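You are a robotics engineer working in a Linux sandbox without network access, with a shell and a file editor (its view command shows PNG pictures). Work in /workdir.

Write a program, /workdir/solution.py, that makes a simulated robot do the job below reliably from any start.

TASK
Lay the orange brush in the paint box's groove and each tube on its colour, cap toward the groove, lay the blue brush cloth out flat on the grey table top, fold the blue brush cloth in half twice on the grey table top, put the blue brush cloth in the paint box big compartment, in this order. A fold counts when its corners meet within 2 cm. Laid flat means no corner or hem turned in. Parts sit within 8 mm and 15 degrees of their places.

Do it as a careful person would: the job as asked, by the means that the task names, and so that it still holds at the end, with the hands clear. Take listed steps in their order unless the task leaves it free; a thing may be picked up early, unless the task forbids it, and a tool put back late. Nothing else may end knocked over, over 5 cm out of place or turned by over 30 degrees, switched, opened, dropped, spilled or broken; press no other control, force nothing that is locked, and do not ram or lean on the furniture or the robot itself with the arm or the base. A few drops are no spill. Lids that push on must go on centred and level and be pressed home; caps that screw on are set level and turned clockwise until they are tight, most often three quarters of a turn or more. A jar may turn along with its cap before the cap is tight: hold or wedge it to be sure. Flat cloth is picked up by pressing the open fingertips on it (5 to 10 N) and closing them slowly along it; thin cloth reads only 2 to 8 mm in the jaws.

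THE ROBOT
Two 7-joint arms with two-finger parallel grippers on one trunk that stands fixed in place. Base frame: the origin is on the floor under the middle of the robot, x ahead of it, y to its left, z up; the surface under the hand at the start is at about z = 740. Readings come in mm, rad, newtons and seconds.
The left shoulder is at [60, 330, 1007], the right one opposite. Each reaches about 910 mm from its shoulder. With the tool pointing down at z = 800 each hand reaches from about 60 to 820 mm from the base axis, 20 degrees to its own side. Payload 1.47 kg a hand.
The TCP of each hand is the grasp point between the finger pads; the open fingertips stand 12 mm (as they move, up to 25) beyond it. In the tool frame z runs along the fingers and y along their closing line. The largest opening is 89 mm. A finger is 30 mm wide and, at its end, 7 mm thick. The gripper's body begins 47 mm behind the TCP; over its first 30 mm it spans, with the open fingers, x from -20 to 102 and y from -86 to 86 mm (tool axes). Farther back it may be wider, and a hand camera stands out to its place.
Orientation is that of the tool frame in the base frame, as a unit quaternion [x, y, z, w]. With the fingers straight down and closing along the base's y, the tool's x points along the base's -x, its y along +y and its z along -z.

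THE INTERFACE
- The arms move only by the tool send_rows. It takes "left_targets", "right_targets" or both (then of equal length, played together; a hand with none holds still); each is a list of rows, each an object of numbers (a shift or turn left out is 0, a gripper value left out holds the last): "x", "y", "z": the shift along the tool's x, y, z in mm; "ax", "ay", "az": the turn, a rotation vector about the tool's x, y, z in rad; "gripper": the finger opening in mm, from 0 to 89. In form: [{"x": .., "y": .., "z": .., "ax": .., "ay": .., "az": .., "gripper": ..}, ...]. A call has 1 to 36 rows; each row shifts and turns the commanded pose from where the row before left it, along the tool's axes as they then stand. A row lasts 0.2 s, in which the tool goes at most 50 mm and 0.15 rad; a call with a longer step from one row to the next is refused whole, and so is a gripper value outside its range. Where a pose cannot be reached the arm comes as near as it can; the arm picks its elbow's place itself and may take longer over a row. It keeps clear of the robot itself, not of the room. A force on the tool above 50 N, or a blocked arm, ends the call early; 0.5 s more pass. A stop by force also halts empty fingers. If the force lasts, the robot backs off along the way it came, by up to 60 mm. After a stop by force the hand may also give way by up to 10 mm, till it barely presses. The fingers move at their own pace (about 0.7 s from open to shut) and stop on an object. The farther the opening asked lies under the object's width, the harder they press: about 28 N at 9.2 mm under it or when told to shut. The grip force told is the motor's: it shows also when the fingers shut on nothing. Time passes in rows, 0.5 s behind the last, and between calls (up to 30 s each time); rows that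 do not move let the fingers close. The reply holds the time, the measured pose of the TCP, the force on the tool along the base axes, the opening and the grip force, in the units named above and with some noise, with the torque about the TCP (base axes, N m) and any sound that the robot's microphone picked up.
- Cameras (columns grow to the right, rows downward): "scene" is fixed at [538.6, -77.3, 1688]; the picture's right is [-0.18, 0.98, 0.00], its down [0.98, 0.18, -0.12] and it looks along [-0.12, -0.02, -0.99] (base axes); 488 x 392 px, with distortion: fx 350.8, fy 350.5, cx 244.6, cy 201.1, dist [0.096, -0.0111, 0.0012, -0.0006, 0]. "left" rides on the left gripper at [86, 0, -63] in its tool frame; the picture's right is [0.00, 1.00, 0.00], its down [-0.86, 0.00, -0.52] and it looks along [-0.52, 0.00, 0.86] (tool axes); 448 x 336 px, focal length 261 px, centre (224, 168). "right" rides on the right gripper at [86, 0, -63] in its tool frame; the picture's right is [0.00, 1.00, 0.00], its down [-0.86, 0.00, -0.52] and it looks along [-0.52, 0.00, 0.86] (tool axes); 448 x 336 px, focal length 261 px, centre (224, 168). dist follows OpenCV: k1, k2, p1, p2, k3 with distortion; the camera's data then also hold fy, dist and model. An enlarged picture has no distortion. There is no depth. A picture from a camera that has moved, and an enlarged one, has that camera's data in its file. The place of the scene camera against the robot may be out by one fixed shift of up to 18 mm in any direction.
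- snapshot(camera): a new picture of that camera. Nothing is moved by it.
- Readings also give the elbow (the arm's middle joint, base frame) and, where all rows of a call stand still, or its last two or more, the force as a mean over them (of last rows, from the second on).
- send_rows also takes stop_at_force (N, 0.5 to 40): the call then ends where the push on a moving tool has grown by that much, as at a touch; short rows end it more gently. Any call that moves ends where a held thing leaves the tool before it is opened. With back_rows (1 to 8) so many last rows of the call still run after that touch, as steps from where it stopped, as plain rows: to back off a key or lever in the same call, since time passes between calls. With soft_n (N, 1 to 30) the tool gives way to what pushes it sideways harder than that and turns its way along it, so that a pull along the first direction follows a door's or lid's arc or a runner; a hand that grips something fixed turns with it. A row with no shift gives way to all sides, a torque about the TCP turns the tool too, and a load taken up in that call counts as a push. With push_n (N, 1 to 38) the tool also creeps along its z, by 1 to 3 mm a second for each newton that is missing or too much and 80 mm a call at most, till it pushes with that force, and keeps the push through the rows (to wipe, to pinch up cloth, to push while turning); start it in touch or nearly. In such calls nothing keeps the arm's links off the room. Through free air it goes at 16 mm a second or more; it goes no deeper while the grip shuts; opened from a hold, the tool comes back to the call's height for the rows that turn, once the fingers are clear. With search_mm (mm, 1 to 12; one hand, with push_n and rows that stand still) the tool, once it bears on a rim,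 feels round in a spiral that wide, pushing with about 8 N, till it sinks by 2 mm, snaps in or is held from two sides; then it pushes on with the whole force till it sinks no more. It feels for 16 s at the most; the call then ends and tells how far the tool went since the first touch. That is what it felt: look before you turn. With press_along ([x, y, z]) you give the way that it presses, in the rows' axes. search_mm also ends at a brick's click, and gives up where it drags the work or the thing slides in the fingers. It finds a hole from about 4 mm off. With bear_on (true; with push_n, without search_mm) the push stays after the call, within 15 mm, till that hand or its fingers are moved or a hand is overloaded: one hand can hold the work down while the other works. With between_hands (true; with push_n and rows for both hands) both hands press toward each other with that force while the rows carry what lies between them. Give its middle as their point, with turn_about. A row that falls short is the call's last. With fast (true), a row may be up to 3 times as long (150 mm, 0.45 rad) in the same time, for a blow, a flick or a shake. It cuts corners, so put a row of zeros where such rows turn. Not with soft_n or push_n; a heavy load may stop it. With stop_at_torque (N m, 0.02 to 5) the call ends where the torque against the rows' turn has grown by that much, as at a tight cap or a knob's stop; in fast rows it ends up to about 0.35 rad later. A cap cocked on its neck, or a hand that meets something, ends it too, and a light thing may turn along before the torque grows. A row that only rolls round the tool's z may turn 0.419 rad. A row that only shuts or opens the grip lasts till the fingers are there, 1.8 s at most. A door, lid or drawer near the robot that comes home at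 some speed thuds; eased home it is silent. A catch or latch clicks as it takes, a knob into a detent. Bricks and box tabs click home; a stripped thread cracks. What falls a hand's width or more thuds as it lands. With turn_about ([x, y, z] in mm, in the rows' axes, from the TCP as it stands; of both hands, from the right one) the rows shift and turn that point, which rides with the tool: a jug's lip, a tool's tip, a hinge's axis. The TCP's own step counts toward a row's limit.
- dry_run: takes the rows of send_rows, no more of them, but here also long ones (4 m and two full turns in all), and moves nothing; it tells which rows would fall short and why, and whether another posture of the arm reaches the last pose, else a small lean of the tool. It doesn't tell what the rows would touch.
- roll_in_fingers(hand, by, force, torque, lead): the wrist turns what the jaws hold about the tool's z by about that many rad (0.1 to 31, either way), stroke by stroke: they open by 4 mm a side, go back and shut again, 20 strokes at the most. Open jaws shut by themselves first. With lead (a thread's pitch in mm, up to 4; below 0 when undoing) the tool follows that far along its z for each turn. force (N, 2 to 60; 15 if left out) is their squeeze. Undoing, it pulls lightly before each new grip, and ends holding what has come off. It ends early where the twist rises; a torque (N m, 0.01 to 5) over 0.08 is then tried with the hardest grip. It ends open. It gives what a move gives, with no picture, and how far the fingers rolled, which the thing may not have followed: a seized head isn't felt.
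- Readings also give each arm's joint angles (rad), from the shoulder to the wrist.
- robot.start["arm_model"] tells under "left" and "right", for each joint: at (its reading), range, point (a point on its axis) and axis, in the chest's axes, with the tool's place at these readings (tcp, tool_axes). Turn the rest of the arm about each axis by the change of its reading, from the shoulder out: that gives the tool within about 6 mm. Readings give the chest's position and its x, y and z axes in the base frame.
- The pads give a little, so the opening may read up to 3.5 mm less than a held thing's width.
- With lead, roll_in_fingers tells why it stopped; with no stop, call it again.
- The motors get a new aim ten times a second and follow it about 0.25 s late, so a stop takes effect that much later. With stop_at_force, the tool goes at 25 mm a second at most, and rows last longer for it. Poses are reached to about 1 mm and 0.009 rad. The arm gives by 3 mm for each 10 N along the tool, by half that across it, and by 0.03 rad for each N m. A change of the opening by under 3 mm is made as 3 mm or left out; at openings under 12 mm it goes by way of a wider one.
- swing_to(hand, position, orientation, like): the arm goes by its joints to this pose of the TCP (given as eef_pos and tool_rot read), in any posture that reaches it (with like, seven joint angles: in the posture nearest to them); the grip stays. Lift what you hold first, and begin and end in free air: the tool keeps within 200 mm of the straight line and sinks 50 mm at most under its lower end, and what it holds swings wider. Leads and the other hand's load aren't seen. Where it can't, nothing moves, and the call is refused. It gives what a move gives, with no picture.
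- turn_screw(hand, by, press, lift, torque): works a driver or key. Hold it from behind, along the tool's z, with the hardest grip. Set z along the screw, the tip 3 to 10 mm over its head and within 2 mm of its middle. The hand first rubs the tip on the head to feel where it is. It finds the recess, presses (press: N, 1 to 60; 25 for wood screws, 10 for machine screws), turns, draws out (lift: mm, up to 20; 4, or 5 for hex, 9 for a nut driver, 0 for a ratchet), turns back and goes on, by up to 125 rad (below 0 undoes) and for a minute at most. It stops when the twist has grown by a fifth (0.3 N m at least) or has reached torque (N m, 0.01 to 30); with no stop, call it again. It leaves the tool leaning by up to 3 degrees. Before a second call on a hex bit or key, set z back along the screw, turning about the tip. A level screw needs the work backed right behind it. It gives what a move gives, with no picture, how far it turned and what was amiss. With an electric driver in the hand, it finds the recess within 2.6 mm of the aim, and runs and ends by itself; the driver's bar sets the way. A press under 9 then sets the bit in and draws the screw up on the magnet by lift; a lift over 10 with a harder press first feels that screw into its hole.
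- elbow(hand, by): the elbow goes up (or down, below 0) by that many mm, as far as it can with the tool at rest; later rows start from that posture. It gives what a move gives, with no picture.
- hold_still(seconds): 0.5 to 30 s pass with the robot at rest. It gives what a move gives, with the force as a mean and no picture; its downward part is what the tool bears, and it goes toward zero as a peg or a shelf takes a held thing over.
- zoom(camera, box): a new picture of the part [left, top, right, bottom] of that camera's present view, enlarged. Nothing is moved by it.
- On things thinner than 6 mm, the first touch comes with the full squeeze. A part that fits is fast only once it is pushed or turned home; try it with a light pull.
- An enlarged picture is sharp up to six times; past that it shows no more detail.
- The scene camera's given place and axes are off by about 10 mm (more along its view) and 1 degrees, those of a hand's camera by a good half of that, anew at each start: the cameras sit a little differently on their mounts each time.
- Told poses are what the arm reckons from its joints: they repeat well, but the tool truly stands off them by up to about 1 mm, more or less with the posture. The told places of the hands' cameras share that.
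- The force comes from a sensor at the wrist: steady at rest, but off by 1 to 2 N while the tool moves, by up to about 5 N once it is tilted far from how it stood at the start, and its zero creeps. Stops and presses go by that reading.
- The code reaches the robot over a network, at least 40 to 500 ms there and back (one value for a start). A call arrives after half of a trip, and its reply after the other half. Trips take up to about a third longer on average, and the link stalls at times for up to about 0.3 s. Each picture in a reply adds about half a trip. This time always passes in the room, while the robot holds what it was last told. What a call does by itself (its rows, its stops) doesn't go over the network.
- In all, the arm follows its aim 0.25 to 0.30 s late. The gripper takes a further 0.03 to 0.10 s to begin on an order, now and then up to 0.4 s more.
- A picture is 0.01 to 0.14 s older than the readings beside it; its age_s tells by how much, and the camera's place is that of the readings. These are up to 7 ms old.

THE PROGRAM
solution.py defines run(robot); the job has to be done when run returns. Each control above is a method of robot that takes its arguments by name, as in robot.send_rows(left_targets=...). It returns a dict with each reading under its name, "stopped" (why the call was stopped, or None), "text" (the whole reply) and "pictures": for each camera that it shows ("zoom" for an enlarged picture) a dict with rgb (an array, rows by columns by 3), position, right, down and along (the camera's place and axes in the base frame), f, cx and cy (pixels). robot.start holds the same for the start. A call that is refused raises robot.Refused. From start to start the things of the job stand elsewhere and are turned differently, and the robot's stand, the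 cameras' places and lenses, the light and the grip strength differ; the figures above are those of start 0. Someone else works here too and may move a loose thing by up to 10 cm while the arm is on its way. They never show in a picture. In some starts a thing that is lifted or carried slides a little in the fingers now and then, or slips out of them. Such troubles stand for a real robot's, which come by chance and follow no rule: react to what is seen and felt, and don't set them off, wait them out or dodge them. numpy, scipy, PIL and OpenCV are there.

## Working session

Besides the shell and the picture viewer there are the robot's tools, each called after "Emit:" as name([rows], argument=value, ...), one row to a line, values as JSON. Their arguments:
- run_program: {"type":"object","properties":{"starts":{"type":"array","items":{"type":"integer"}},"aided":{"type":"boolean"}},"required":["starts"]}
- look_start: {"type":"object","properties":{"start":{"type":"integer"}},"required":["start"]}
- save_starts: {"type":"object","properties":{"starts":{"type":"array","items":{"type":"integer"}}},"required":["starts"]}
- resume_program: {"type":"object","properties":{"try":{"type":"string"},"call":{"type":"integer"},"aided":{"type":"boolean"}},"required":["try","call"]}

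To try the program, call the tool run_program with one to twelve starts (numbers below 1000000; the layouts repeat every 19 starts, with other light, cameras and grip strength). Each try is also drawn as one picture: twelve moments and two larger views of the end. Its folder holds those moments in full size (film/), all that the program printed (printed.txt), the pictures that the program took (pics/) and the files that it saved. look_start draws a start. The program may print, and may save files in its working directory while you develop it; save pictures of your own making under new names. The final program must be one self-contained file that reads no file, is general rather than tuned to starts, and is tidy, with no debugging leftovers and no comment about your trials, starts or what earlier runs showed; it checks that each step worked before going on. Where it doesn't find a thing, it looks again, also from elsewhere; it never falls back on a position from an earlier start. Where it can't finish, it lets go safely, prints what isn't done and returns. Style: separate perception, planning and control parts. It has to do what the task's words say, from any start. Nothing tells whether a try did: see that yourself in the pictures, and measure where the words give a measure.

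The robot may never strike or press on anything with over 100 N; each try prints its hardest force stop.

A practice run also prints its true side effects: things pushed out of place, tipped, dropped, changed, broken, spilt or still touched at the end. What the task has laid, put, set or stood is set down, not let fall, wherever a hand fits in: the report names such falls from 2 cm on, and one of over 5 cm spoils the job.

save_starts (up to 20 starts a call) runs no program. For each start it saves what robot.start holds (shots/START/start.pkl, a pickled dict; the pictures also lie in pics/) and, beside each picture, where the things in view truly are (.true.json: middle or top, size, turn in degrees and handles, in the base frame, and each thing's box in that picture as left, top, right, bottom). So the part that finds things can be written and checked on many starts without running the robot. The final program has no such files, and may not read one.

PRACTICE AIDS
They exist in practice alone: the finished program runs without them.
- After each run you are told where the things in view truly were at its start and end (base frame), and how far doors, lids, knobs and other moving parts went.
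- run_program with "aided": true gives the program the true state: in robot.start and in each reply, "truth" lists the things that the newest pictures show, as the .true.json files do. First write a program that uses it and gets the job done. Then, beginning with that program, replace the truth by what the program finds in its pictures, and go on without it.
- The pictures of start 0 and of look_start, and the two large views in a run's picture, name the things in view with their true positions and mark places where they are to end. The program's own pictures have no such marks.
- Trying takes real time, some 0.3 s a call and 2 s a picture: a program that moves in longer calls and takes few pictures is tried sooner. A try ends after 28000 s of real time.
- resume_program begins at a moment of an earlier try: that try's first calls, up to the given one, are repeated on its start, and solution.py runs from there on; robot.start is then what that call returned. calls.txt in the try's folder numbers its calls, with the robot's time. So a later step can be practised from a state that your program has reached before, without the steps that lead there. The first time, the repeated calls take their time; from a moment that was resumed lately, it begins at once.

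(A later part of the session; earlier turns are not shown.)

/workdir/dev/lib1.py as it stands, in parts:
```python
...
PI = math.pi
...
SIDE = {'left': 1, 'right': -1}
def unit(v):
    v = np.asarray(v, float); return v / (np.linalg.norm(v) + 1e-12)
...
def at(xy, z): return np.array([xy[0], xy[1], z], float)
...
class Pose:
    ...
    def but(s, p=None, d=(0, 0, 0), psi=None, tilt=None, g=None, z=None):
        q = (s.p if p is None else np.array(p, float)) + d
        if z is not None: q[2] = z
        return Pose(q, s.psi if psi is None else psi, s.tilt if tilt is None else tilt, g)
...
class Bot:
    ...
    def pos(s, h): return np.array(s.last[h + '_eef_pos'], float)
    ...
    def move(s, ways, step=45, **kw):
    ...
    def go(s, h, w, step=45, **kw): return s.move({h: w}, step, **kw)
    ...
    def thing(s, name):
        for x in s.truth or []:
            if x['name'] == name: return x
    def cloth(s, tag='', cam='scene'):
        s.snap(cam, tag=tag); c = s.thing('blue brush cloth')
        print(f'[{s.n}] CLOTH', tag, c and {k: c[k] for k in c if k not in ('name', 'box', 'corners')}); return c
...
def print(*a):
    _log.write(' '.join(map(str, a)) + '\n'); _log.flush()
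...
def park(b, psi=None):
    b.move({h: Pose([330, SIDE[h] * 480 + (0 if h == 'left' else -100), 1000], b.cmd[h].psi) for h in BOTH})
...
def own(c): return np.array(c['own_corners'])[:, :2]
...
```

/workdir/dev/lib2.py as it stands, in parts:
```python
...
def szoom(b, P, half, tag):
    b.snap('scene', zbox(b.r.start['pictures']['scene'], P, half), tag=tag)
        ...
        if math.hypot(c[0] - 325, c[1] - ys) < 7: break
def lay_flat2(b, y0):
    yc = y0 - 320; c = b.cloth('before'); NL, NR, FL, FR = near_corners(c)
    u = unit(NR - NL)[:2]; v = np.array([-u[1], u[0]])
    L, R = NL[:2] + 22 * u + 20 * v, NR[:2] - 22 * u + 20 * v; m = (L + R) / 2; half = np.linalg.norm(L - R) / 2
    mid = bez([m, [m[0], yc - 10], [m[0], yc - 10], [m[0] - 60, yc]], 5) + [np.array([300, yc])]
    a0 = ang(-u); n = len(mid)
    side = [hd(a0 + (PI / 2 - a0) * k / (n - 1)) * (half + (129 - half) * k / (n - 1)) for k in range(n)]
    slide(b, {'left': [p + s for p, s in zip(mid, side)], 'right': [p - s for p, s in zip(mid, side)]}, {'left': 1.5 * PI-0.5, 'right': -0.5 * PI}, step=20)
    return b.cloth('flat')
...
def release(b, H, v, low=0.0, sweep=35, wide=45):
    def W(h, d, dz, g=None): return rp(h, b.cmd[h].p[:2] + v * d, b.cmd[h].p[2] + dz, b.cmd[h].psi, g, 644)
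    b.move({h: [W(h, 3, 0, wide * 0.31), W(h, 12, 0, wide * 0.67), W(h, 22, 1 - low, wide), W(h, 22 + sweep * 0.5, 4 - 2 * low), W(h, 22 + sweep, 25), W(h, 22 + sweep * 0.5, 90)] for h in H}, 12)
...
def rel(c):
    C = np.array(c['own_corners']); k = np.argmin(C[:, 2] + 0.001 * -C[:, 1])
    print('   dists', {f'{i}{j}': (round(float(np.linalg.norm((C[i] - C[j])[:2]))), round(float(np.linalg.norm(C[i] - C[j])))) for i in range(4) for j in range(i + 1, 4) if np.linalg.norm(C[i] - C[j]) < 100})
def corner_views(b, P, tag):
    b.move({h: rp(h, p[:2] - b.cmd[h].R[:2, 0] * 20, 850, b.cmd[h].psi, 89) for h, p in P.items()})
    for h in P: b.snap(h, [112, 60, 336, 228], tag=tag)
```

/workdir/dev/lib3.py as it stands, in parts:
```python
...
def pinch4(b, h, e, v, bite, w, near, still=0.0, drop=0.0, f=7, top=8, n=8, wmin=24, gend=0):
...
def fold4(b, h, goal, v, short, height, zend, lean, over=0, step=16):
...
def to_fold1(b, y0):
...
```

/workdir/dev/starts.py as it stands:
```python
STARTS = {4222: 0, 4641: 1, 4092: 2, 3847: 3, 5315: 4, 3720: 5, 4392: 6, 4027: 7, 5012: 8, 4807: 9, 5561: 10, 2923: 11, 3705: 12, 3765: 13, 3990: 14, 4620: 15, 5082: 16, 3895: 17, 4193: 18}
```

```bash
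cd /workdir; sed -i 's/def lay_flat2(b, y0):/def lay_flat2(b, y0, gap=330):/; s/yc = y0 - 320; c = b.cloth(.before.)/yc = y0 - gap; c = b.cloth("before")/' dev/lib2.py; grep -n "gap" dev/lib2.py
cat > dev/e12.py <<'E'
#      off, H, still, lean, bite | carry bite, w, still, drop
VAR = {0: (98, 90, 0, 0, 44, 35, 50, 0, 0), 1: (98, 90, 0, 0, 44, 45, 60, 0, 0), 2: (98, 110, 0, 0.6, 44, 55, 70, 0, 0), 3: (98, 110, 0, 0.6, 44, 35, 50, 1, 0), 4: (98, 100, 0, 0.3, 44, 45, 60, 1, 0), 6: (98, 100, 0, 0.3, 44, 35, 50, 0, 5),
       7: (104, 90, 0, 0, 44, 45, 60, 0, 5), 9: (104, 110, 0, 0.6, 44, 35, 50, 1, 5), 10: (104, 100, 0, 0.3, 44, 45, 60, 1, 5), 11: (98, 100, 1, 0.6, 44, 28, 44, 1, 8), 12: (98, 100, 0, 0.6, 50, 45, 60, 1, 8), 18: (98, 100, 0, 0.3, 50, 25, 40, 0, 5)}
def run(robot):
    b = Bot(robot); st = STARTS[int(b.pos('left')[0] * 10)]
    off, H, still, lean, bite, cb, cw, cs, cd = VAR[st]; print('NOTE', VAR[st])
    y0 = b.thing('paint box big compartment')['top'][1]
    c, iL, iR = to_fold1(b, y0); C = own(c)
    L, R = C[iL].mean(0), C[iR].mean(0); u = unit(R - L); v = np.array([-u[1], u[0]])
    b.move({'left': Pose([330, 480, 1000], b.cmd['left'].psi, g=89), 'right': b.cmd['right'].but(z=900)})
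    if not pinch4(b, 'right', L - v * off, u, bite, bite + 12, -PI, still, top=4): return
    fold4(b, 'right', lambda c: own(c)[iR].mean(0) - v * off, u, bite - 2, H, 774, lean)
    park(b); szoom(b, [530, y0 - 400, 741], 150, 'fold2'); c = b.cloth('fold2'); rel(c); h = 'left' if y0 > 155 else 'right'; psi = PI * SIDE[h]
    C = own(c); e = C[iR].mean(0) - u * 153 - v * 90
    pinch4(b, h, e, u, cb, cw, psi, cs, cd); S = b.cmd[h].p[:2].copy(); c = b.cloth('pinched', h)
    E = np.array([512, y0 + 76 - 12])
    b.go(h, [Pose([E[0], S[1] + 40, 790], psi), Pose([E[0], y0 - 170, 812], psi)], 14); b.cloth('lifted', 'scene')
    b.go(h, [Pose([E[0], E[1] - 50, 812], psi)], 14); b.cloth('dragged', h)
    b.go(h, Pose(at(E, 784), psi), 14); release(b, [h], np.array([0, 1.]), wide=45, sweep=10)
    c = b.cloth('in', h); rel(c); corner_views(b, {h: own(c).mean(0)}, 'c3')
    park(b); szoom(b, [512, y0, 741], 150, 'in'); b.cloth('in')
E
cat dev/lib1.py dev/lib2.py dev/lib3.py dev/starts.py dev/e12.py > solution.py
```

```text
57:def lay_flat2(b, y0, gap=330):
58:    yc = y0 - gap; c = b.cloth("before"); NL, NR, FL, FR = near_corners(c)
```

Emit:
run_program(starts=[0,1,2,3,4,6,7,9,10,11,12,18], aided=true)

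```text
start 0: the program ran to its end; ended at 137 s after 66 calls; force stops 0; side effects: none; picture: runs/015_start0/film.png
truly, at the start (base frame, mm): white small tube middle [548.0, 146.0, 754.0], turned -90.0 degrees; yellow small tube middle [444.0, 14.0, 754.0], turned 90.0 degrees; red small tube middle [548.0, 15.0, 754.0], turned 90.0 degrees; green small tube middle [444.0, 146.0, 754.0], turned -90.0 degrees; blue small tube middle [496.0, 14.0, 754.0], turned 90.0 degrees; black small tube middle [496.0, 146.0, 754.0], turned -90.0 degrees; blue brush cloth middle [714.0, 22.0, 747.0], its own corners [[559.0, 201.0, 751.0], [513.0, -79.0, 741.0], [867.0, -151.0, 741.0], [907.0, 149.0, 741.0]], 100% lying open; grey table top top [573.0, -370.0, 740.0], turned 90.0 degrees; paint box big compartment top [512.0, 80.0, 746.0], turned -90.0 degrees; canvas key middle [441.0, 319.0, 759.0], turned -180.0 degrees; canvas key middle [389.0, 319.0, 759.0], turned -180.0 degrees; paint box middle [438.0, 80.0, 753.0], turned -90.0 degrees; canvas key middle [493.0, 319.0, 759.0], turned -180.0 degrees; canvas key middle [337.0, 319.0, 759.0], turned -180.0 degrees; key rest middle [415.0, 355.0, 748.0], turned -90.0 degrees; canvas key middle [441.0, 399.0, 759.0], turned -180.0 degrees
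truly, at the end (base frame, mm): white small tube middle [548.0, 146.0, 754.0], turned -90.0 degrees; yellow small tube middle [444.0, 14.0, 754.0], turned 90.0 degrees; red small tube middle [548.0, 15.0, 754.0], turned 90.0 degrees; green small tube middle [444.0, 146.0, 754.0], turned -90.0 degrees; blue small tube middle [496.0, 14.0, 754.0], turned 90.0 degrees; black small tube middle [495.0, 144.0, 754.0], turned -89.0 degrees; orange brush middle [589.0, 81.0, 752.0], turned -90.0 degrees; blue brush cloth middle [536.0, 23.0, 768.0], its own corners [[602.0, -59.0, 771.0], [598.0, -95.0, 750.0], [598.0, -99.0, 741.0], [580.0, 75.0, 771.0]], 36% lying open; grey table top top [573.0, -370.0, 740.0], turned 90.0 degrees; paint box big compartment top [512.0, 80.0, 746.0], turned -90.0 degrees; canvas key middle [337.0, 399.0, 759.0], turned -180.0 degrees; canvas key middle [389.0, 399.0, 759.0], turned -180.0 degrees; canvas key middle [441.0, 399.0, 759.0], turned -180.0 degrees; canvas key middle [337.0, 319.0, 759.0], turned -180.0 degrees; canvas key middle [389.0, 319.0, 759.0], turned -180.0 degrees; key rest middle [415.0, 355.0, 748.0], turned -90.0 degrees

start 1: the program ran to its end; ended at 139 s after 66 calls; force stops 0; side effects: none; picture: runs/015_start1/film.png
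truly, at the start (base frame, mm): white small tube middle [548.0, 246.0, 754.0], turned -90.0 degrees; yellow small tube middle [444.0, 114.0, 754.0], turned 90.0 degrees; red small tube middle [548.0, 114.0, 754.0], turned 90.0 degrees; green small tube middle [444.0, 246.0, 754.0], turned -90.0 degrees; blue small tube middle [496.0, 114.0, 754.0], turned 90.0 degrees; black small tube middle [496.0, 246.0, 754.0], turned -90.0 degrees; orange brush middle [589.0, 180.0, 752.0], turned -90.0 degrees; blue brush cloth middle [754.0, 210.0, 745.0], its own corners [[567.0, 351.0, 741.0], [580.0, 63.0, 752.0], [932.0, 63.0, 741.0], [928.0, 365.0, 741.0]], 100% lying open; grey table top top [572.0, -270.0, 740.0], turned 90.0 degrees; paint box big compartment top [512.0, 180.0, 746.0], turned -90.0 degrees; canvas key middle [441.0, 419.0, 759.0], turned -180.0 degrees; canvas key middle [493.0, 419.0, 759.0], turned -180.0 degrees; canvas key middle [389.0, 419.0, 759.0], turned -180.0 degrees; key rest middle [415.0, 455.0, 748.0], turned -90.0 degrees; canvas key middle [337.0, 419.0, 759.0], turned -180.0 degrees; canvas key middle [441.0, 499.0, 759.0], turned 180.0 degrees
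truly, at the end (base frame, mm): white small tube middle [548.0, 246.0, 754.0], turned -90.0 degrees; yellow small tube middle [444.0, 114.0, 754.0], turned 90.0 degrees; green small tube middle [444.0, 246.0, 754.0], turned -90.0 degrees; black small tube middle [493.0, 251.0, 754.0], turned -91.0 degrees; blue brush cloth middle [544.0, 137.0, 767.0], its own corners [[602.0, 19.0, 776.0], [615.0, 29.0, 774.0], [618.0, 23.0, 756.0], [604.0, 319.0, 772.0]], 40% lying open; grey table top top [572.0, -270.0, 740.0], turned 90.0 degrees; paint box big compartment top [512.0, 180.0, 746.0], turned -90.0 degrees; canvas key middle [337.0, 499.0, 759.0], turned 180.0 degrees; canvas key middle [337.0, 419.0, 759.0], turned -180.0 degrees; canvas key middle [389.0, 499.0, 759.0], turned 180.0 degrees; canvas key middle [389.0, 419.0, 759.0], turned -180.0 degrees; folded t-shirt middle [385.0, -693.0, 771.0], turned -89.0 degrees; canvas key middle [441.0, 499.0, 759.0], turned 180.0 degrees; key rest middle [415.0, 455.0, 748.0], turned -90.0 degrees; canvas key middle [441.0, 419.0, 759.0], turned -180.0 degrees; folded t-shirt middle [393.0, -688.0, 750.0], turned -91.0 degrees

start 2: the program ran to its end; ended at 141 s after 66 calls; force stops 0; side effects: none; picture: runs/015_start2/film.png
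truly, at the start (base frame, mm): white small tube middle [548.0, 246.0, 754.0], turned -90.0 degrees; yellow small tube middle [444.0, 114.0, 754.0], turned 90.0 degrees; red small tube middle [548.0, 114.0, 754.0], turned 90.0 degrees; green small tube middle [444.0, 246.0, 754.0], turned -90.0 degrees; blue small tube middle [496.0, 114.0, 754.0], turned 90.0 degrees; black small tube middle [496.0, 246.0, 754.0], turned -90.0 degrees; orange brush middle [589.0, 180.0, 752.0], turned -90.0 degrees; blue brush cloth middle [725.0, 129.0, 746.0], its own corners [[531.0, 264.0, 764.0], [553.0, -23.0, 741.0], [915.0, -2.0, 741.0], [882.0, 299.0, 741.0]], 100% lying open; grey table top top [573.0, -270.0, 740.0], turned 90.0 degrees; paint box big compartment top [512.0, 180.0, 746.0], turned -90.0 degrees; canvas key middle [389.0, 419.0, 759.0], turned -180.0 degrees; canvas key middle [441.0, 419.0, 759.0], turned -180.0 degrees; canvas key middle [337.0, 419.0, 759.0], turned -180.0 degrees; canvas key middle [493.0, 419.0, 759.0], turned -180.0 degrees; key rest middle [415.0, 455.0, 748.0], turned -90.0 degrees; canvas key middle [389.0, 499.0, 759.0], turned 180.0 degrees
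truly, at the end (base frame, mm): white small tube middle [553.0, 285.0, 754.0], turned -85.0 degrees; yellow small tube middle [447.0, 139.0, 754.0], turned 92.0 degrees; red small tube middle [551.0, 142.0, 754.0], turned 91.0 degrees; green small tube middle [444.0, 271.0, 754.0], turned -88.0 degrees; black small tube middle [491.0, 284.0, 754.0], turned -89.0 degrees; orange brush middle [590.0, 210.0, 752.0], turned -89.0 degrees; blue brush cloth middle [520.0, 198.0, 770.0], its own corners [[605.0, 127.0, 757.0], [609.0, 141.0, 756.0], [613.0, 126.0, 754.0], [588.0, 150.0, 766.0]], 27% lying open; grey table top top [573.0, -270.0, 740.0], turned 90.0 degrees; paint box big compartment top [514.0, 209.0, 746.0], turned -88.0 degrees; canvas key middle [337.0, 499.0, 759.0], turned 180.0 degrees; canvas key middle [337.0, 419.0, 759.0], turned -180.0 degrees; canvas key middle [389.0, 499.0, 759.0], turned 180.0 degrees; canvas key middle [389.0, 419.0, 759.0], turned -180.0 degrees; folded t-shirt middle [385.0, -693.0, 771.0], turned -89.0 degrees; canvas key middle [441.0, 499.0, 759.0], turned 180.0 degrees; key rest middle [415.0, 455.0, 748.0], turned -90.0 degrees

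start 3: the program ran to its end; ended at 134 s after 66 calls; force stops 0; side effects: none; picture: runs/015_start3/film.png
truly, at the start (base frame, mm): white small tube middle [548.0, 296.0, 754.0], turned -90.0 degrees; yellow small tube middle [444.0, 164.0, 754.0], turned 90.0 degrees; red small tube middle [548.0, 164.0, 754.0], turned 90.0 degrees; green small tube middle [444.0, 296.0, 754.0], turned -90.0 degrees; blue small tube middle [496.0, 164.0, 754.0], turned 90.0 degrees; black small tube middle [496.0, 296.0, 754.0], turned -90.0 degrees; orange brush middle [589.0, 230.0, 752.0], turned -90.0 degrees; blue brush cloth middle [763.0, 214.0, 745.0], its own corners [[576.0, 348.0, 747.0], [597.0, 60.0, 741.0], [928.0, 82.0, 741.0], [923.0, 381.0, 741.0]], 99% lying open; grey table top top [573.0, -220.0, 740.0], turned 90.0 degrees; paint box big compartment top [512.0, 230.0, 746.0], turned -90.0 degrees; paint box middle [438.0, 230.0, 753.0], turned -90.0 degrees; canvas key middle [389.0, 469.0, 759.0], turned -180.0 degrees; canvas key middle [337.0, 469.0, 759.0], turned -180.0 degrees; canvas key middle [441.0, 469.0, 759.0], turned -180.0 degrees; canvas key middle [493.0, 469.0, 759.0], turned -180.0 degrees; key rest middle [415.0, 505.0, 748.0], turned -90.0 degrees
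truly, at the end (base frame, mm): white small tube middle [546.0, 322.0, 754.0], turned -86.0 degrees; yellow small tube middle [444.0, 186.0, 754.0], turned 92.0 degrees; red small tube middle [548.0, 189.0, 754.0], turned 91.0 degrees; green small tube middle [441.0, 317.0, 754.0], turned -88.0 degrees; blue small tube middle [496.0, 188.0, 754.0], turned 92.0 degrees; black small tube middle [482.0, 330.0, 754.0], turned -89.0 degrees; orange brush middle [588.0, 257.0, 752.0], turned -89.0 degrees; blue brush cloth middle [504.0, 224.0, 769.0], its own corners [[559.0, 126.0, 769.0], [585.0, 150.0, 758.0], [587.0, 145.0, 752.0], [563.0, 156.0, 760.0]], 27% lying open; grey table top top [573.0, -220.0, 740.0], turned 90.0 degrees; paint box big compartment top [511.0, 255.0, 746.0], turned -88.0 degrees; canvas key middle [337.0, 469.0, 759.0], turned -180.0 degrees; folded t-shirt middle [385.0, -643.0, 771.0], turned -89.0 degrees; canvas key middle [389.0, 469.0, 759.0], turned -180.0 degrees; canvas key middle [337.0, 549.0, 759.0], turned 180.0 degrees; canvas key middle [389.0, 549.0, 759.0], turned 180.0 degrees; folded t-shirt middle [393.0, -638.0, 750.0], turned -91.0 degrees

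start 4: the program ran to its end; ended at 115 s after 66 calls; force stops 0; side effects: none; picture: runs/015_start4/film.png
truly, at the start (base frame, mm): white small tube middle [548.0, 246.0, 754.0], turned -90.0 degrees; yellow small tube middle [444.0, 114.0, 754.0], turned 90.0 degrees; red small tube middle [548.0, 115.0, 754.0], turned 90.0 degrees; green small tube middle [444.0, 246.0, 754.0], turned -90.0 degrees; blue small tube middle [496.0, 114.0, 754.0], turned 90.0 degrees; black small tube middle [496.0, 246.0, 754.0], turned -90.0 degrees; blue brush cloth middle [736.0, 174.0, 746.0], its own corners [[571.0, 346.0, 761.0], [543.0, 53.0, 766.0], [896.0, 6.0, 741.0], [926.0, 307.0, 741.0]], 100% lying open; grey table top top [573.0, -270.0, 740.0], turned 90.0 degrees; paint box big compartment top [512.0, 180.0, 746.0], turned -90.0 degrees; canvas key middle [493.0, 419.0, 759.0], turned -180.0 degrees; canvas key middle [441.0, 419.0, 759.0], turned -180.0 degrees; paint box middle [438.0, 180.0, 753.0], turned -90.0 degrees; canvas key middle [493.0, 499.0, 759.0], turned -180.0 degrees; key rest middle [415.0, 455.0, 748.0], turned -90.0 degrees; canvas key middle [441.0, 499.0, 759.0], turned -180.0 degrees; canvas key middle [337.0, 419.0, 759.0], turned -180.0 degrees
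truly, at the end (base frame, mm): white small tube middle [548.0, 247.0, 754.0], turned -90.0 degrees; green small tube middle [443.0, 246.0, 754.0], turned -90.0 degrees; black small tube middle [477.0, 253.0, 754.0], turned -93.0 degrees; orange brush middle [583.0, 184.0, 752.0], turned -97.0 degrees; blue brush cloth middle [511.0, 166.0, 767.0], its own corners [[507.0, 82.0, 752.0], [560.0, 47.0, 779.0], [569.0, 44.0, 782.0], [589.0, 296.0, 747.0]], 35% lying open; grey table top top [573.0, -270.0, 740.0], turned 90.0 degrees; paint box big compartment top [512.0, 181.0, 746.0], turned -90.0 degrees; canvas key middle [337.0, 499.0, 759.0], turned -180.0 degrees; canvas key middle [337.0, 419.0, 759.0], turned -180.0 degrees; canvas key middle [389.0, 499.0, 759.0], turned -180.0 degrees; canvas key middle [389.0, 419.0, 759.0], turned -180.0 degrees; folded t-shirt middle [385.0, -693.0, 771.0], turned -89.0 degrees; canvas key middle [441.0, 499.0, 759.0], turned -180.0 degrees; key rest middle [415.0, 455.0, 748.0], turned -90.0 degrees; canvas key middle [441.0, 419.0, 759.0], turned -180.0 degrees; folded t-shirt middle [394.0, -688.0, 750.0], turned -91.0 degrees

start 6: the program ran to its end; ended at 112 s after 66 calls; force stops 0; side effects: none; picture: runs/015_start6/film.png
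truly, at the start (base frame, mm): white small tube middle [548.0, 246.0, 754.0], turned -90.0 degrees; yellow small tube middle [444.0, 114.0, 754.0], turned 90.0 degrees; red small tube middle [548.0, 115.0, 754.0], turned 90.0 degrees; green small tube middle [444.0, 246.0, 754.0], turned -90.0 degrees; blue small tube middle [496.0, 114.0, 754.0], turned 90.0 degrees; black small tube middle [496.0, 246.0, 754.0], turned -90.0 degrees; blue brush cloth middle [738.0, 120.0, 745.0], its own corners [[575.0, 291.0, 748.0], [542.0, 3.0, 741.0], [900.0, -44.0, 741.0], [925.0, 257.0, 741.0]], 100% lying open; grey table top top [573.0, -270.0, 740.0], turned 90.0 degrees; paint box big compartment top [512.0, 180.0, 746.0], turned -90.0 degrees; canvas key middle [441.0, 419.0, 759.0], turned -180.0 degrees; canvas key middle [389.0, 419.0, 759.0], turned -180.0 degrees; canvas key middle [493.0, 419.0, 759.0], turned -180.0 degrees; canvas key middle [337.0, 419.0, 759.0], turned -180.0 degrees; key rest middle [415.0, 455.0, 748.0], turned -90.0 degrees; canvas key middle [441.0, 499.0, 759.0], turned -180.0 degrees; canvas key middle [389.0, 499.0, 759.0], turned -180.0 degrees
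truly, at the end (base frame, mm): white small tube middle [544.0, 262.0, 754.0], turned -89.0 degrees; yellow small tube middle [443.0, 128.0, 754.0], turned 91.0 degrees; green small tube middle [440.0, 260.0, 754.0], turned -89.0 degrees; black small tube middle [479.0, 270.0, 754.0], turned -93.0 degrees; orange brush middle [587.0, 197.0, 752.0], turned -89.0 degrees; blue brush cloth middle [512.0, 141.0, 769.0], its own corners [[536.0, 18.0, 767.0], [554.0, 26.0, 758.0], [551.0, 20.0, 741.0], [601.0, 200.0, 771.0]], 35% lying open; grey table top top [573.0, -270.0, 740.0], turned 90.0 degrees; paint box big compartment top [510.0, 196.0, 746.0], turned -89.0 degrees; canvas key middle [337.0, 499.0, 759.0], turned -180.0 degrees; canvas key middle [337.0, 419.0, 759.0], turned -180.0 degrees; canvas key middle [389.0, 499.0, 759.0], turned -180.0 degrees; canvas key middle [389.0, 419.0, 759.0], turned -180.0 degrees; folded t-shirt middle [385.0, -693.0, 771.0], turned -89.0 degrees; canvas key middle [441.0, 499.0, 759.0], turned -180.0 degrees; key rest middle [415.0, 455.0, 748.0], turned -90.0 degrees; canvas key middle [441.0, 419.0, 759.0], turned -180.0 degrees

start 7: the program ran to its end; ended at 108 s after 66 calls; force stops 0; side effects: none; picture: runs/015_start7/film.png
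truly, at the start (base frame, mm): white small tube middle [548.0, 246.0, 754.0], turned -90.0 degrees; yellow small tube middle [444.0, 114.0, 754.0], turned 90.0 degrees; red small tube middle [548.0, 114.0, 754.0], turned 90.0 degrees; green small tube middle [444.0, 246.0, 754.0], turned -90.0 degrees; blue small tube middle [496.0, 114.0, 754.0], turned 90.0 degrees; black small tube middle [496.0, 246.0, 754.0], turned -90.0 degrees; orange brush middle [589.0, 180.0, 752.0], turned -90.0 degrees; blue brush cloth middle [762.0, 202.0, 745.0], its own corners [[553.0, 308.0, 766.0], [617.0, 20.0, 754.0], [949.0, 104.0, 762.0], [902.0, 383.0, 741.0]], 98% lying open; grey table top top [572.0, -270.0, 740.0], turned 90.0 degrees; paint box big compartment top [512.0, 180.0, 746.0], turned -90.0 degrees; paint box middle [438.0, 180.0, 753.0], turned -90.0 degrees; canvas key middle [389.0, 419.0, 759.0], turned -180.0 degrees; canvas key middle [441.0, 419.0, 759.0], turned -180.0 degrees; canvas key middle [337.0, 419.0, 759.0], turned -180.0 degrees; canvas key middle [493.0, 419.0, 759.0], turned -180.0 degrees; key rest middle [415.0, 455.0, 748.0], turned -90.0 degrees
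truly, at the end (base frame, mm): white small tube middle [545.0, 260.0, 754.0], turned -88.0 degrees; yellow small tube middle [443.0, 127.0, 754.0], turned 91.0 degrees; green small tube middle [440.0, 259.0, 754.0], turned -89.0 degrees; black small tube middle [483.0, 272.0, 754.0], turned -89.0 degrees; orange brush middle [586.0, 197.0, 752.0], turned -89.0 degrees; blue brush cloth middle [517.0, 162.0, 768.0], its own corners [[546.0, 50.0, 778.0], [559.0, 46.0, 782.0], [560.0, 31.0, 773.0], [585.0, 197.0, 772.0]], 34% lying open; grey table top top [572.0, -270.0, 740.0], turned 90.0 degrees; paint box big compartment top [509.0, 197.0, 746.0], turned -88.0 degrees; canvas key middle [337.0, 499.0, 759.0], turned 180.0 degrees; canvas key middle [337.0, 419.0, 759.0], turned -180.0 degrees; canvas key middle [389.0, 499.0, 759.0], turned 180.0 degrees; canvas key middle [389.0, 419.0, 759.0], turned -180.0 degrees; folded t-shirt middle [385.0, -693.0, 771.0], turned -89.0 degrees; canvas key middle [441.0, 499.0, 759.0], turned 180.0 degrees; key rest middle [415.0, 455.0, 748.0], turned -90.0 degrees; canvas key middle [441.0, 419.0, 759.0], turned -180.0 degrees

start 9: the program ran to its end; ended at 135 s after 66 calls; force stops 0; side effects: none; picture: runs/015_start9/film.png
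truly, at the start (base frame, mm): white small tube middle [548.0, 246.0, 754.0], turned -90.0 degrees; yellow small tube middle [444.0, 114.0, 754.0], turned 90.0 degrees; red small tube middle [548.0, 114.0, 754.0], turned 90.0 degrees; green small tube middle [444.0, 246.0, 754.0], turned -90.0 degrees; blue small tube middle [496.0, 114.0, 754.0], turned 90.0 degrees; black small tube middle [496.0, 246.0, 754.0], turned -90.0 degrees; blue brush cloth middle [726.0, 150.0, 746.0], its own corners [[528.0, 278.0, 756.0], [560.0, -7.0, 741.0], [920.0, 25.0, 741.0], [879.0, 324.0, 741.0]], 100% lying open; grey table top top [573.0, -270.0, 740.0], turned 90.0 degrees; paint box big compartment top [512.0, 180.0, 746.0], turned -90.0 degrees; canvas key middle [493.0, 419.0, 759.0], turned -180.0 degrees; canvas key middle [441.0, 419.0, 759.0], turned -180.0 degrees; paint box middle [438.0, 180.0, 753.0], turned -90.0 degrees; canvas key middle [389.0, 419.0, 759.0], turned -180.0 degrees; key rest middle [415.0, 455.0, 748.0], turned -90.0 degrees; canvas key middle [493.0, 499.0, 759.0], turned 180.0 degrees; canvas key middle [441.0, 499.0, 759.0], turned 180.0 degrees
truly, at the end (base frame, mm): white small tube middle [551.0, 262.0, 754.0], turned -88.0 degrees; yellow small tube middle [444.0, 118.0, 754.0], turned 91.0 degrees; red small tube middle [548.0, 119.0, 754.0], turned 91.0 degrees; green small tube middle [444.0, 250.0, 754.0], turned -90.0 degrees; blue small tube middle [496.0, 119.0, 754.0], turned 91.0 degrees; black small tube middle [476.0, 260.0, 754.0], turned -91.0 degrees; orange brush middle [589.0, 186.0, 752.0], turned -89.0 degrees; blue brush cloth middle [501.0, 175.0, 770.0], its own corners [[575.0, 90.0, 752.0], [589.0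, 110.0, 758.0], [589.0, 110.0, 756.0], [573.0, 107.0, 767.0]], 26% lying open; grey table top top [573.0, -270.0, 740.0], turned 90.0 degrees; paint box big compartment top [512.0, 185.0, 746.0], turned -89.0 degrees; canvas key middle [337.0, 499.0, 759.0], turned 180.0 degrees; canvas key middle [337.0, 419.0, 759.0], turned -180.0 degrees; canvas key middle [389.0, 499.0, 759.0], turned 180.0 degrees; canvas key middle [389.0, 419.0, 759.0], turned -180.0 degrees; folded t-shirt middle [385.0, -693.0, 771.0], turned -89.0 degrees; canvas key middle [441.0, 499.0, 759.0], turned 180.0 degrees

start 10: the program ran to its end; ended at 124 s after 66 calls; force stops 0; side effects: none; picture: runs/015_start10/film.png
truly, at the start (base frame, mm): white small tube middle [548.0, 246.0, 754.0], turned -90.0 degrees; yellow small tube middle [444.0, 114.0, 754.0], turned 90.0 degrees; red small tube middle [548.0, 115.0, 754.0], turned 90.0 degrees; green small tube middle [444.0, 246.0, 754.0], turned -90.0 degrees; blue small tube middle [496.0, 114.0, 754.0], turned 90.0 degrees; black small tube middle [496.0, 246.0, 754.0], turned -90.0 degrees; orange brush middle [589.0, 181.0, 752.0], turned -90.0 degrees; blue brush cloth middle [764.0, 137.0, 744.0], its own corners [[617.0, 311.0, 760.0], [573.0, 25.0, 748.0], [930.0, -21.0, 741.0], [922.0, 274.0, 741.0]], 94% lying open; grey table top top [573.0, -270.0, 740.0], turned 90.0 degrees; paint box big compartment top [512.0, 180.0, 746.0], turned -90.0 degrees; canvas key middle [493.0, 419.0, 759.0], turned -180.0 degrees; canvas key middle [493.0, 499.0, 759.0], turned -180.0 degrees; canvas key middle [389.0, 419.0, 759.0], turned -180.0 degrees; key rest middle [415.0, 455.0, 748.0], turned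 -90.0 degrees; paint box middle [438.0, 180.0, 753.0], turned -90.0 degrees; canvas key middle [337.0, 419.0, 759.0], turned -180.0 degrees
truly, at the end (base frame, mm): white small tube middle [548.0, 246.0, 754.0], turned -90.0 degrees; yellow small tube middle [444.0, 114.0, 754.0], turned 90.0 degrees; green small tube middle [443.0, 246.0, 754.0], turned -88.0 degrees; black small tube middle [472.0, 256.0, 755.0], turned -89.0 degrees; orange brush middle [589.0, 180.0, 752.0], turned -90.0 degrees; blue brush cloth middle [520.0, 158.0, 766.0], its own corners [[597.0, 138.0, 760.0], [604.0, 57.0, 765.0], [606.0, 52.0, 759.0], [496.0, 179.0, 750.0]], 33% lying open; grey table top top [573.0, -270.0, 740.0], turned 90.0 degrees; paint box big compartment top [512.0, 180.0, 746.0], turned -90.0 degrees; canvas key middle [337.0, 499.0, 759.0], turned -180.0 degrees; canvas key middle [337.0, 419.0, 759.0], turned -180.0 degrees; canvas key middle [389.0, 499.0, 759.0], turned -180.0 degrees; canvas key middle [389.0, 419.0, 759.0], turned -180.0 degrees; folded t-shirt middle [385.0, -693.0, 771.0], turned -89.0 degrees; key rest middle [415.0, 455.0, 748.0], turned -90.0 degrees; canvas key middle [441.0, 419.0, 759.0], turned -180.0 degrees; folded t-shirt middle [394.0, -688.0, 750.0], turned -91.0 degrees

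start 11: the program ran to its end; ended at 114 s after 66 calls; force stops 0; side effects: none; picture: runs/015_start11/film.png
truly, at the start (base frame, mm): white small tube middle [548.0, 246.0, 754.0], turned -90.0 degrees; yellow small tube middle [444.0, 114.0, 754.0], turned 90.0 degrees; red small tube middle [548.0, 115.0, 754.0], turned 90.0 degrees; green small tube middle [444.0, 246.0, 754.0], turned -90.0 degrees; blue small tube middle [496.0, 114.0, 754.0], turned 90.0 degrees; black small tube middle [496.0, 246.0, 754.0], turned -90.0 degrees; orange brush middle [589.0, 181.0, 752.0], turned -90.0 degrees; blue brush cloth middle [758.0, 189.0, 745.0], its own corners [[555.0, 305.0, 762.0], [613.0, 12.0, 763.0], [921.0, 68.0, 741.0], [907.0, 366.0, 741.0]], 96% lying open; grey table top top [573.0, -270.0, 740.0], turned 90.0 degrees; paint box big compartment top [512.0, 180.0, 746.0], turned -90.0 degrees; long stretcher bar middle [275.0, 760.0, 757.0], turned 90.0 degrees; canvas key middle [337.0, 499.0, 759.0], turned -180.0 degrees; canvas key middle [389.0, 499.0, 759.0], turned -180.0 degrees; canvas key middle [441.0, 499.0, 759.0], turned -180.0 degrees; canvas key middle [337.0, 419.0, 759.0], turned -180.0 degrees; key rest middle [415.0, 455.0, 748.0], turned -90.0 degrees
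truly, at the end (base frame, mm): white small tube middle [548.0, 246.0, 754.0], turned -90.0 degrees; yellow small tube middle [444.0, 114.0, 754.0], turned 90.0 degrees; red small tube middle [548.0, 115.0, 754.0], turned 90.0 degrees; green small tube middle [444.0, 246.0, 754.0], turned -90.0 degrees; blue small tube middle [496.0, 114.0, 754.0], turned 90.0 degrees; black small tube middle [493.0, 247.0, 754.0], turned -91.0 degrees; orange brush middle [589.0, 181.0, 752.0], turned -90.0 degrees; blue brush cloth middle [539.0, -233.0, 745.0], its own corners [[609.0, -329.0, 742.0], [620.0, -317.0, 750.0], [621.0, -323.0, 741.0], [631.0, -151.0, 742.0]], 34% lying open; grey table top top [573.0, -270.0, 740.0], turned 90.0 degrees; paint box big compartment top [512.0, 180.0, 746.0], turned -90.0 degrees; canvas key middle [337.0, 499.0, 759.0], turned -180.0 degrees; canvas key middle [337.0, 419.0, 759.0], turned -180.0 degrees; canvas key middle [389.0, 499.0, 759.0], turned -180.0 degrees; canvas key middle [389.0, 419.0, 759.0], turned -180.0 degrees; folded t-shirt middle [385.0, -693.0, 771.0], turned -89.0 degrees; canvas key middle [441.0, 499.0, 759.0], turned -180.0 degrees

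start 12: the program ran to its end; ended at 116 s after 66 calls; force stops 0; side effects: none; picture: runs/015_start12/film.png
truly, at the start (base frame, mm): white small tube middle [548.0, 246.0, 754.0], turned -90.0 degrees; yellow small tube middle [444.0, 114.0, 754.0], turned 90.0 degrees; red small tube middle [548.0, 115.0, 754.0], turned 90.0 degrees; green small tube middle [444.0, 246.0, 754.0], turned -90.0 degrees; blue small tube middle [496.0, 114.0, 754.0], turned 90.0 degrees; black small tube middle [496.0, 246.0, 754.0], turned -90.0 degrees; blue brush cloth middle [730.0, 127.0, 746.0], its own corners [[560.0, 292.0, 754.0], [538.0, 4.0, 741.0], [897.0, -32.0, 741.0], [912.0, 270.0, 741.0]], 100% lying open; grey table top top [573.0, -270.0, 740.0], turned 90.0 degrees; paint box big compartment top [512.0, 180.0, 746.0], turned -90.0 degrees; canvas key middle [389.0, 419.0, 759.0], turned -180.0 degrees; canvas key middle [337.0, 419.0, 759.0], turned -180.0 degrees; paint box middle [438.0, 180.0, 753.0], turned -90.0 degrees; canvas key middle [441.0, 419.0, 759.0], turned -180.0 degrees; canvas key middle [493.0, 419.0, 759.0], turned -180.0 degrees; key rest middle [415.0, 455.0, 748.0], turned -90.0 degrees; canvas key middle [389.0, 499.0, 759.0], turned -180.0 degrees
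truly, at the end (base frame, mm): white small tube middle [550.0, 268.0, 754.0], turned -88.0 degrees; yellow small tube middle [445.0, 123.0, 754.0], turned 91.0 degrees; red small tube middle [549.0, 124.0, 754.0], turned 90.0 degrees; green small tube middle [443.0, 255.0, 754.0], turned -89.0 degrees; blue small tube middle [497.0, 123.0, 754.0], turned 90.0 degrees; black small tube middle [481.0, 265.0, 754.0], turned -102.0 degrees; orange brush middle [589.0, 191.0, 752.0], turned -89.0 degrees; blue brush cloth middle [515.0, 186.0, 769.0], its own corners [[595.0, 111.0, 758.0], [603.0, 122.0, 757.0], [604.0, 115.0, 756.0], [594.0, 137.0, 759.0]], 27% lying open; grey table top top [573.0, -270.0, 740.0], turned 90.0 degrees; paint box big compartment top [512.0, 192.0, 746.0], turned -89.0 degrees; canvas key middle [337.0, 499.0, 759.0], turned -180.0 degrees; canvas key middle [337.0, 419.0, 759.0], turned -180.0 degrees; canvas key middle [389.0, 499.0, 759.0], turned -180.0 degrees; canvas key middle [389.0, 419.0, 759.0], turned -180.0 degrees; folded t-shirt middle [385.0, -693.0, 771.0], turned -89.0 degrees; canvas key middle [441.0, 499.0, 759.0], turned -180.0 degrees

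start 18: the program ran to its end; ended at 124 s after 66 calls; force stops 0; side effects: none; picture: runs/015_start18/film.png
truly, at the start (base frame, mm): white small tube middle [548.0, 196.0, 754.0], turned -90.0 degrees; yellow small tube middle [444.0, 64.0, 754.0], turned 90.0 degrees; red small tube middle [548.0, 65.0, 754.0], turned 90.0 degrees; green small tube middle [444.0, 196.0, 754.0], turned -90.0 degrees; blue small tube middle [496.0, 64.0, 754.0], turned 90.0 degrees; black small tube middle [496.0, 196.0, 754.0], turned -90.0 degrees; blue brush cloth middle [724.0, 151.0, 747.0], its own corners [[533.0, 292.0, 759.0], [552.0, 1.0, 768.0], [908.0, 12.0, 741.0], [888.0, 314.0, 741.0]], 100% lying open; grey table top top [573.0, -320.0, 740.0], turned 90.0 degrees; paint box big compartment top [512.0, 130.0, 746.0], turned -90.0 degrees; paint box middle [438.0, 130.0, 753.0], turned -90.0 degrees; canvas key middle [441.0, 369.0, 759.0], turned -180.0 degrees; canvas key middle [389.0, 369.0, 759.0], turned -180.0 degrees; canvas key middle [493.0, 369.0, 759.0], turned -180.0 degrees; canvas key middle [337.0, 369.0, 759.0], turned -180.0 degrees; key rest middle [415.0, 405.0, 748.0], turned -90.0 degrees; canvas key middle [441.0, 449.0, 759.0], turned -180.0 degrees
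truly, at the end (base frame, mm): white small tube middle [543.0, 267.0, 754.0], turned -78.0 degrees; yellow small tube middle [447.0, 118.0, 754.0], turned 94.0 degrees; red small tube middle [553.0, 118.0, 754.0], turned 93.0 degrees; green small tube middle [438.0, 249.0, 754.0], turned -85.0 degrees; blue small tube middle [488.0, 128.0, 754.0], turned 93.0 degrees; black small tube middle [486.0, 265.0, 754.0], turned -85.0 degrees; orange brush middle [587.0, 195.0, 752.0], turned -85.0 degrees; blue brush cloth middle [512.0, 153.0, 765.0], its own corners [[594.0, 73.0, 753.0], [596.0, 81.0, 754.0], [596.0, 78.0, 752.0], [491.0, 187.0, 770.0]], 24% lying open; grey table top top [573.0, -320.0, 740.0], turned 90.0 degrees; paint box big compartment top [510.0, 191.0, 746.0], turned -86.0 degrees; canvas key middle [337.0, 449.0, 759.0], turned -180.0 degrees; canvas key middle [389.0, 449.0, 759.0], turned -180.0 degrees; canvas key middle [337.0, 369.0, 759.0], turned -180.0 degrees; canvas key middle [441.0, 449.0, 759.0], turned -180.0 degrees; canvas key middle [389.0, 369.0, 759.0], turned -180.0 degrees; key rest middle [415.0, 405.0, 748.0], turned -90.0 degrees
```

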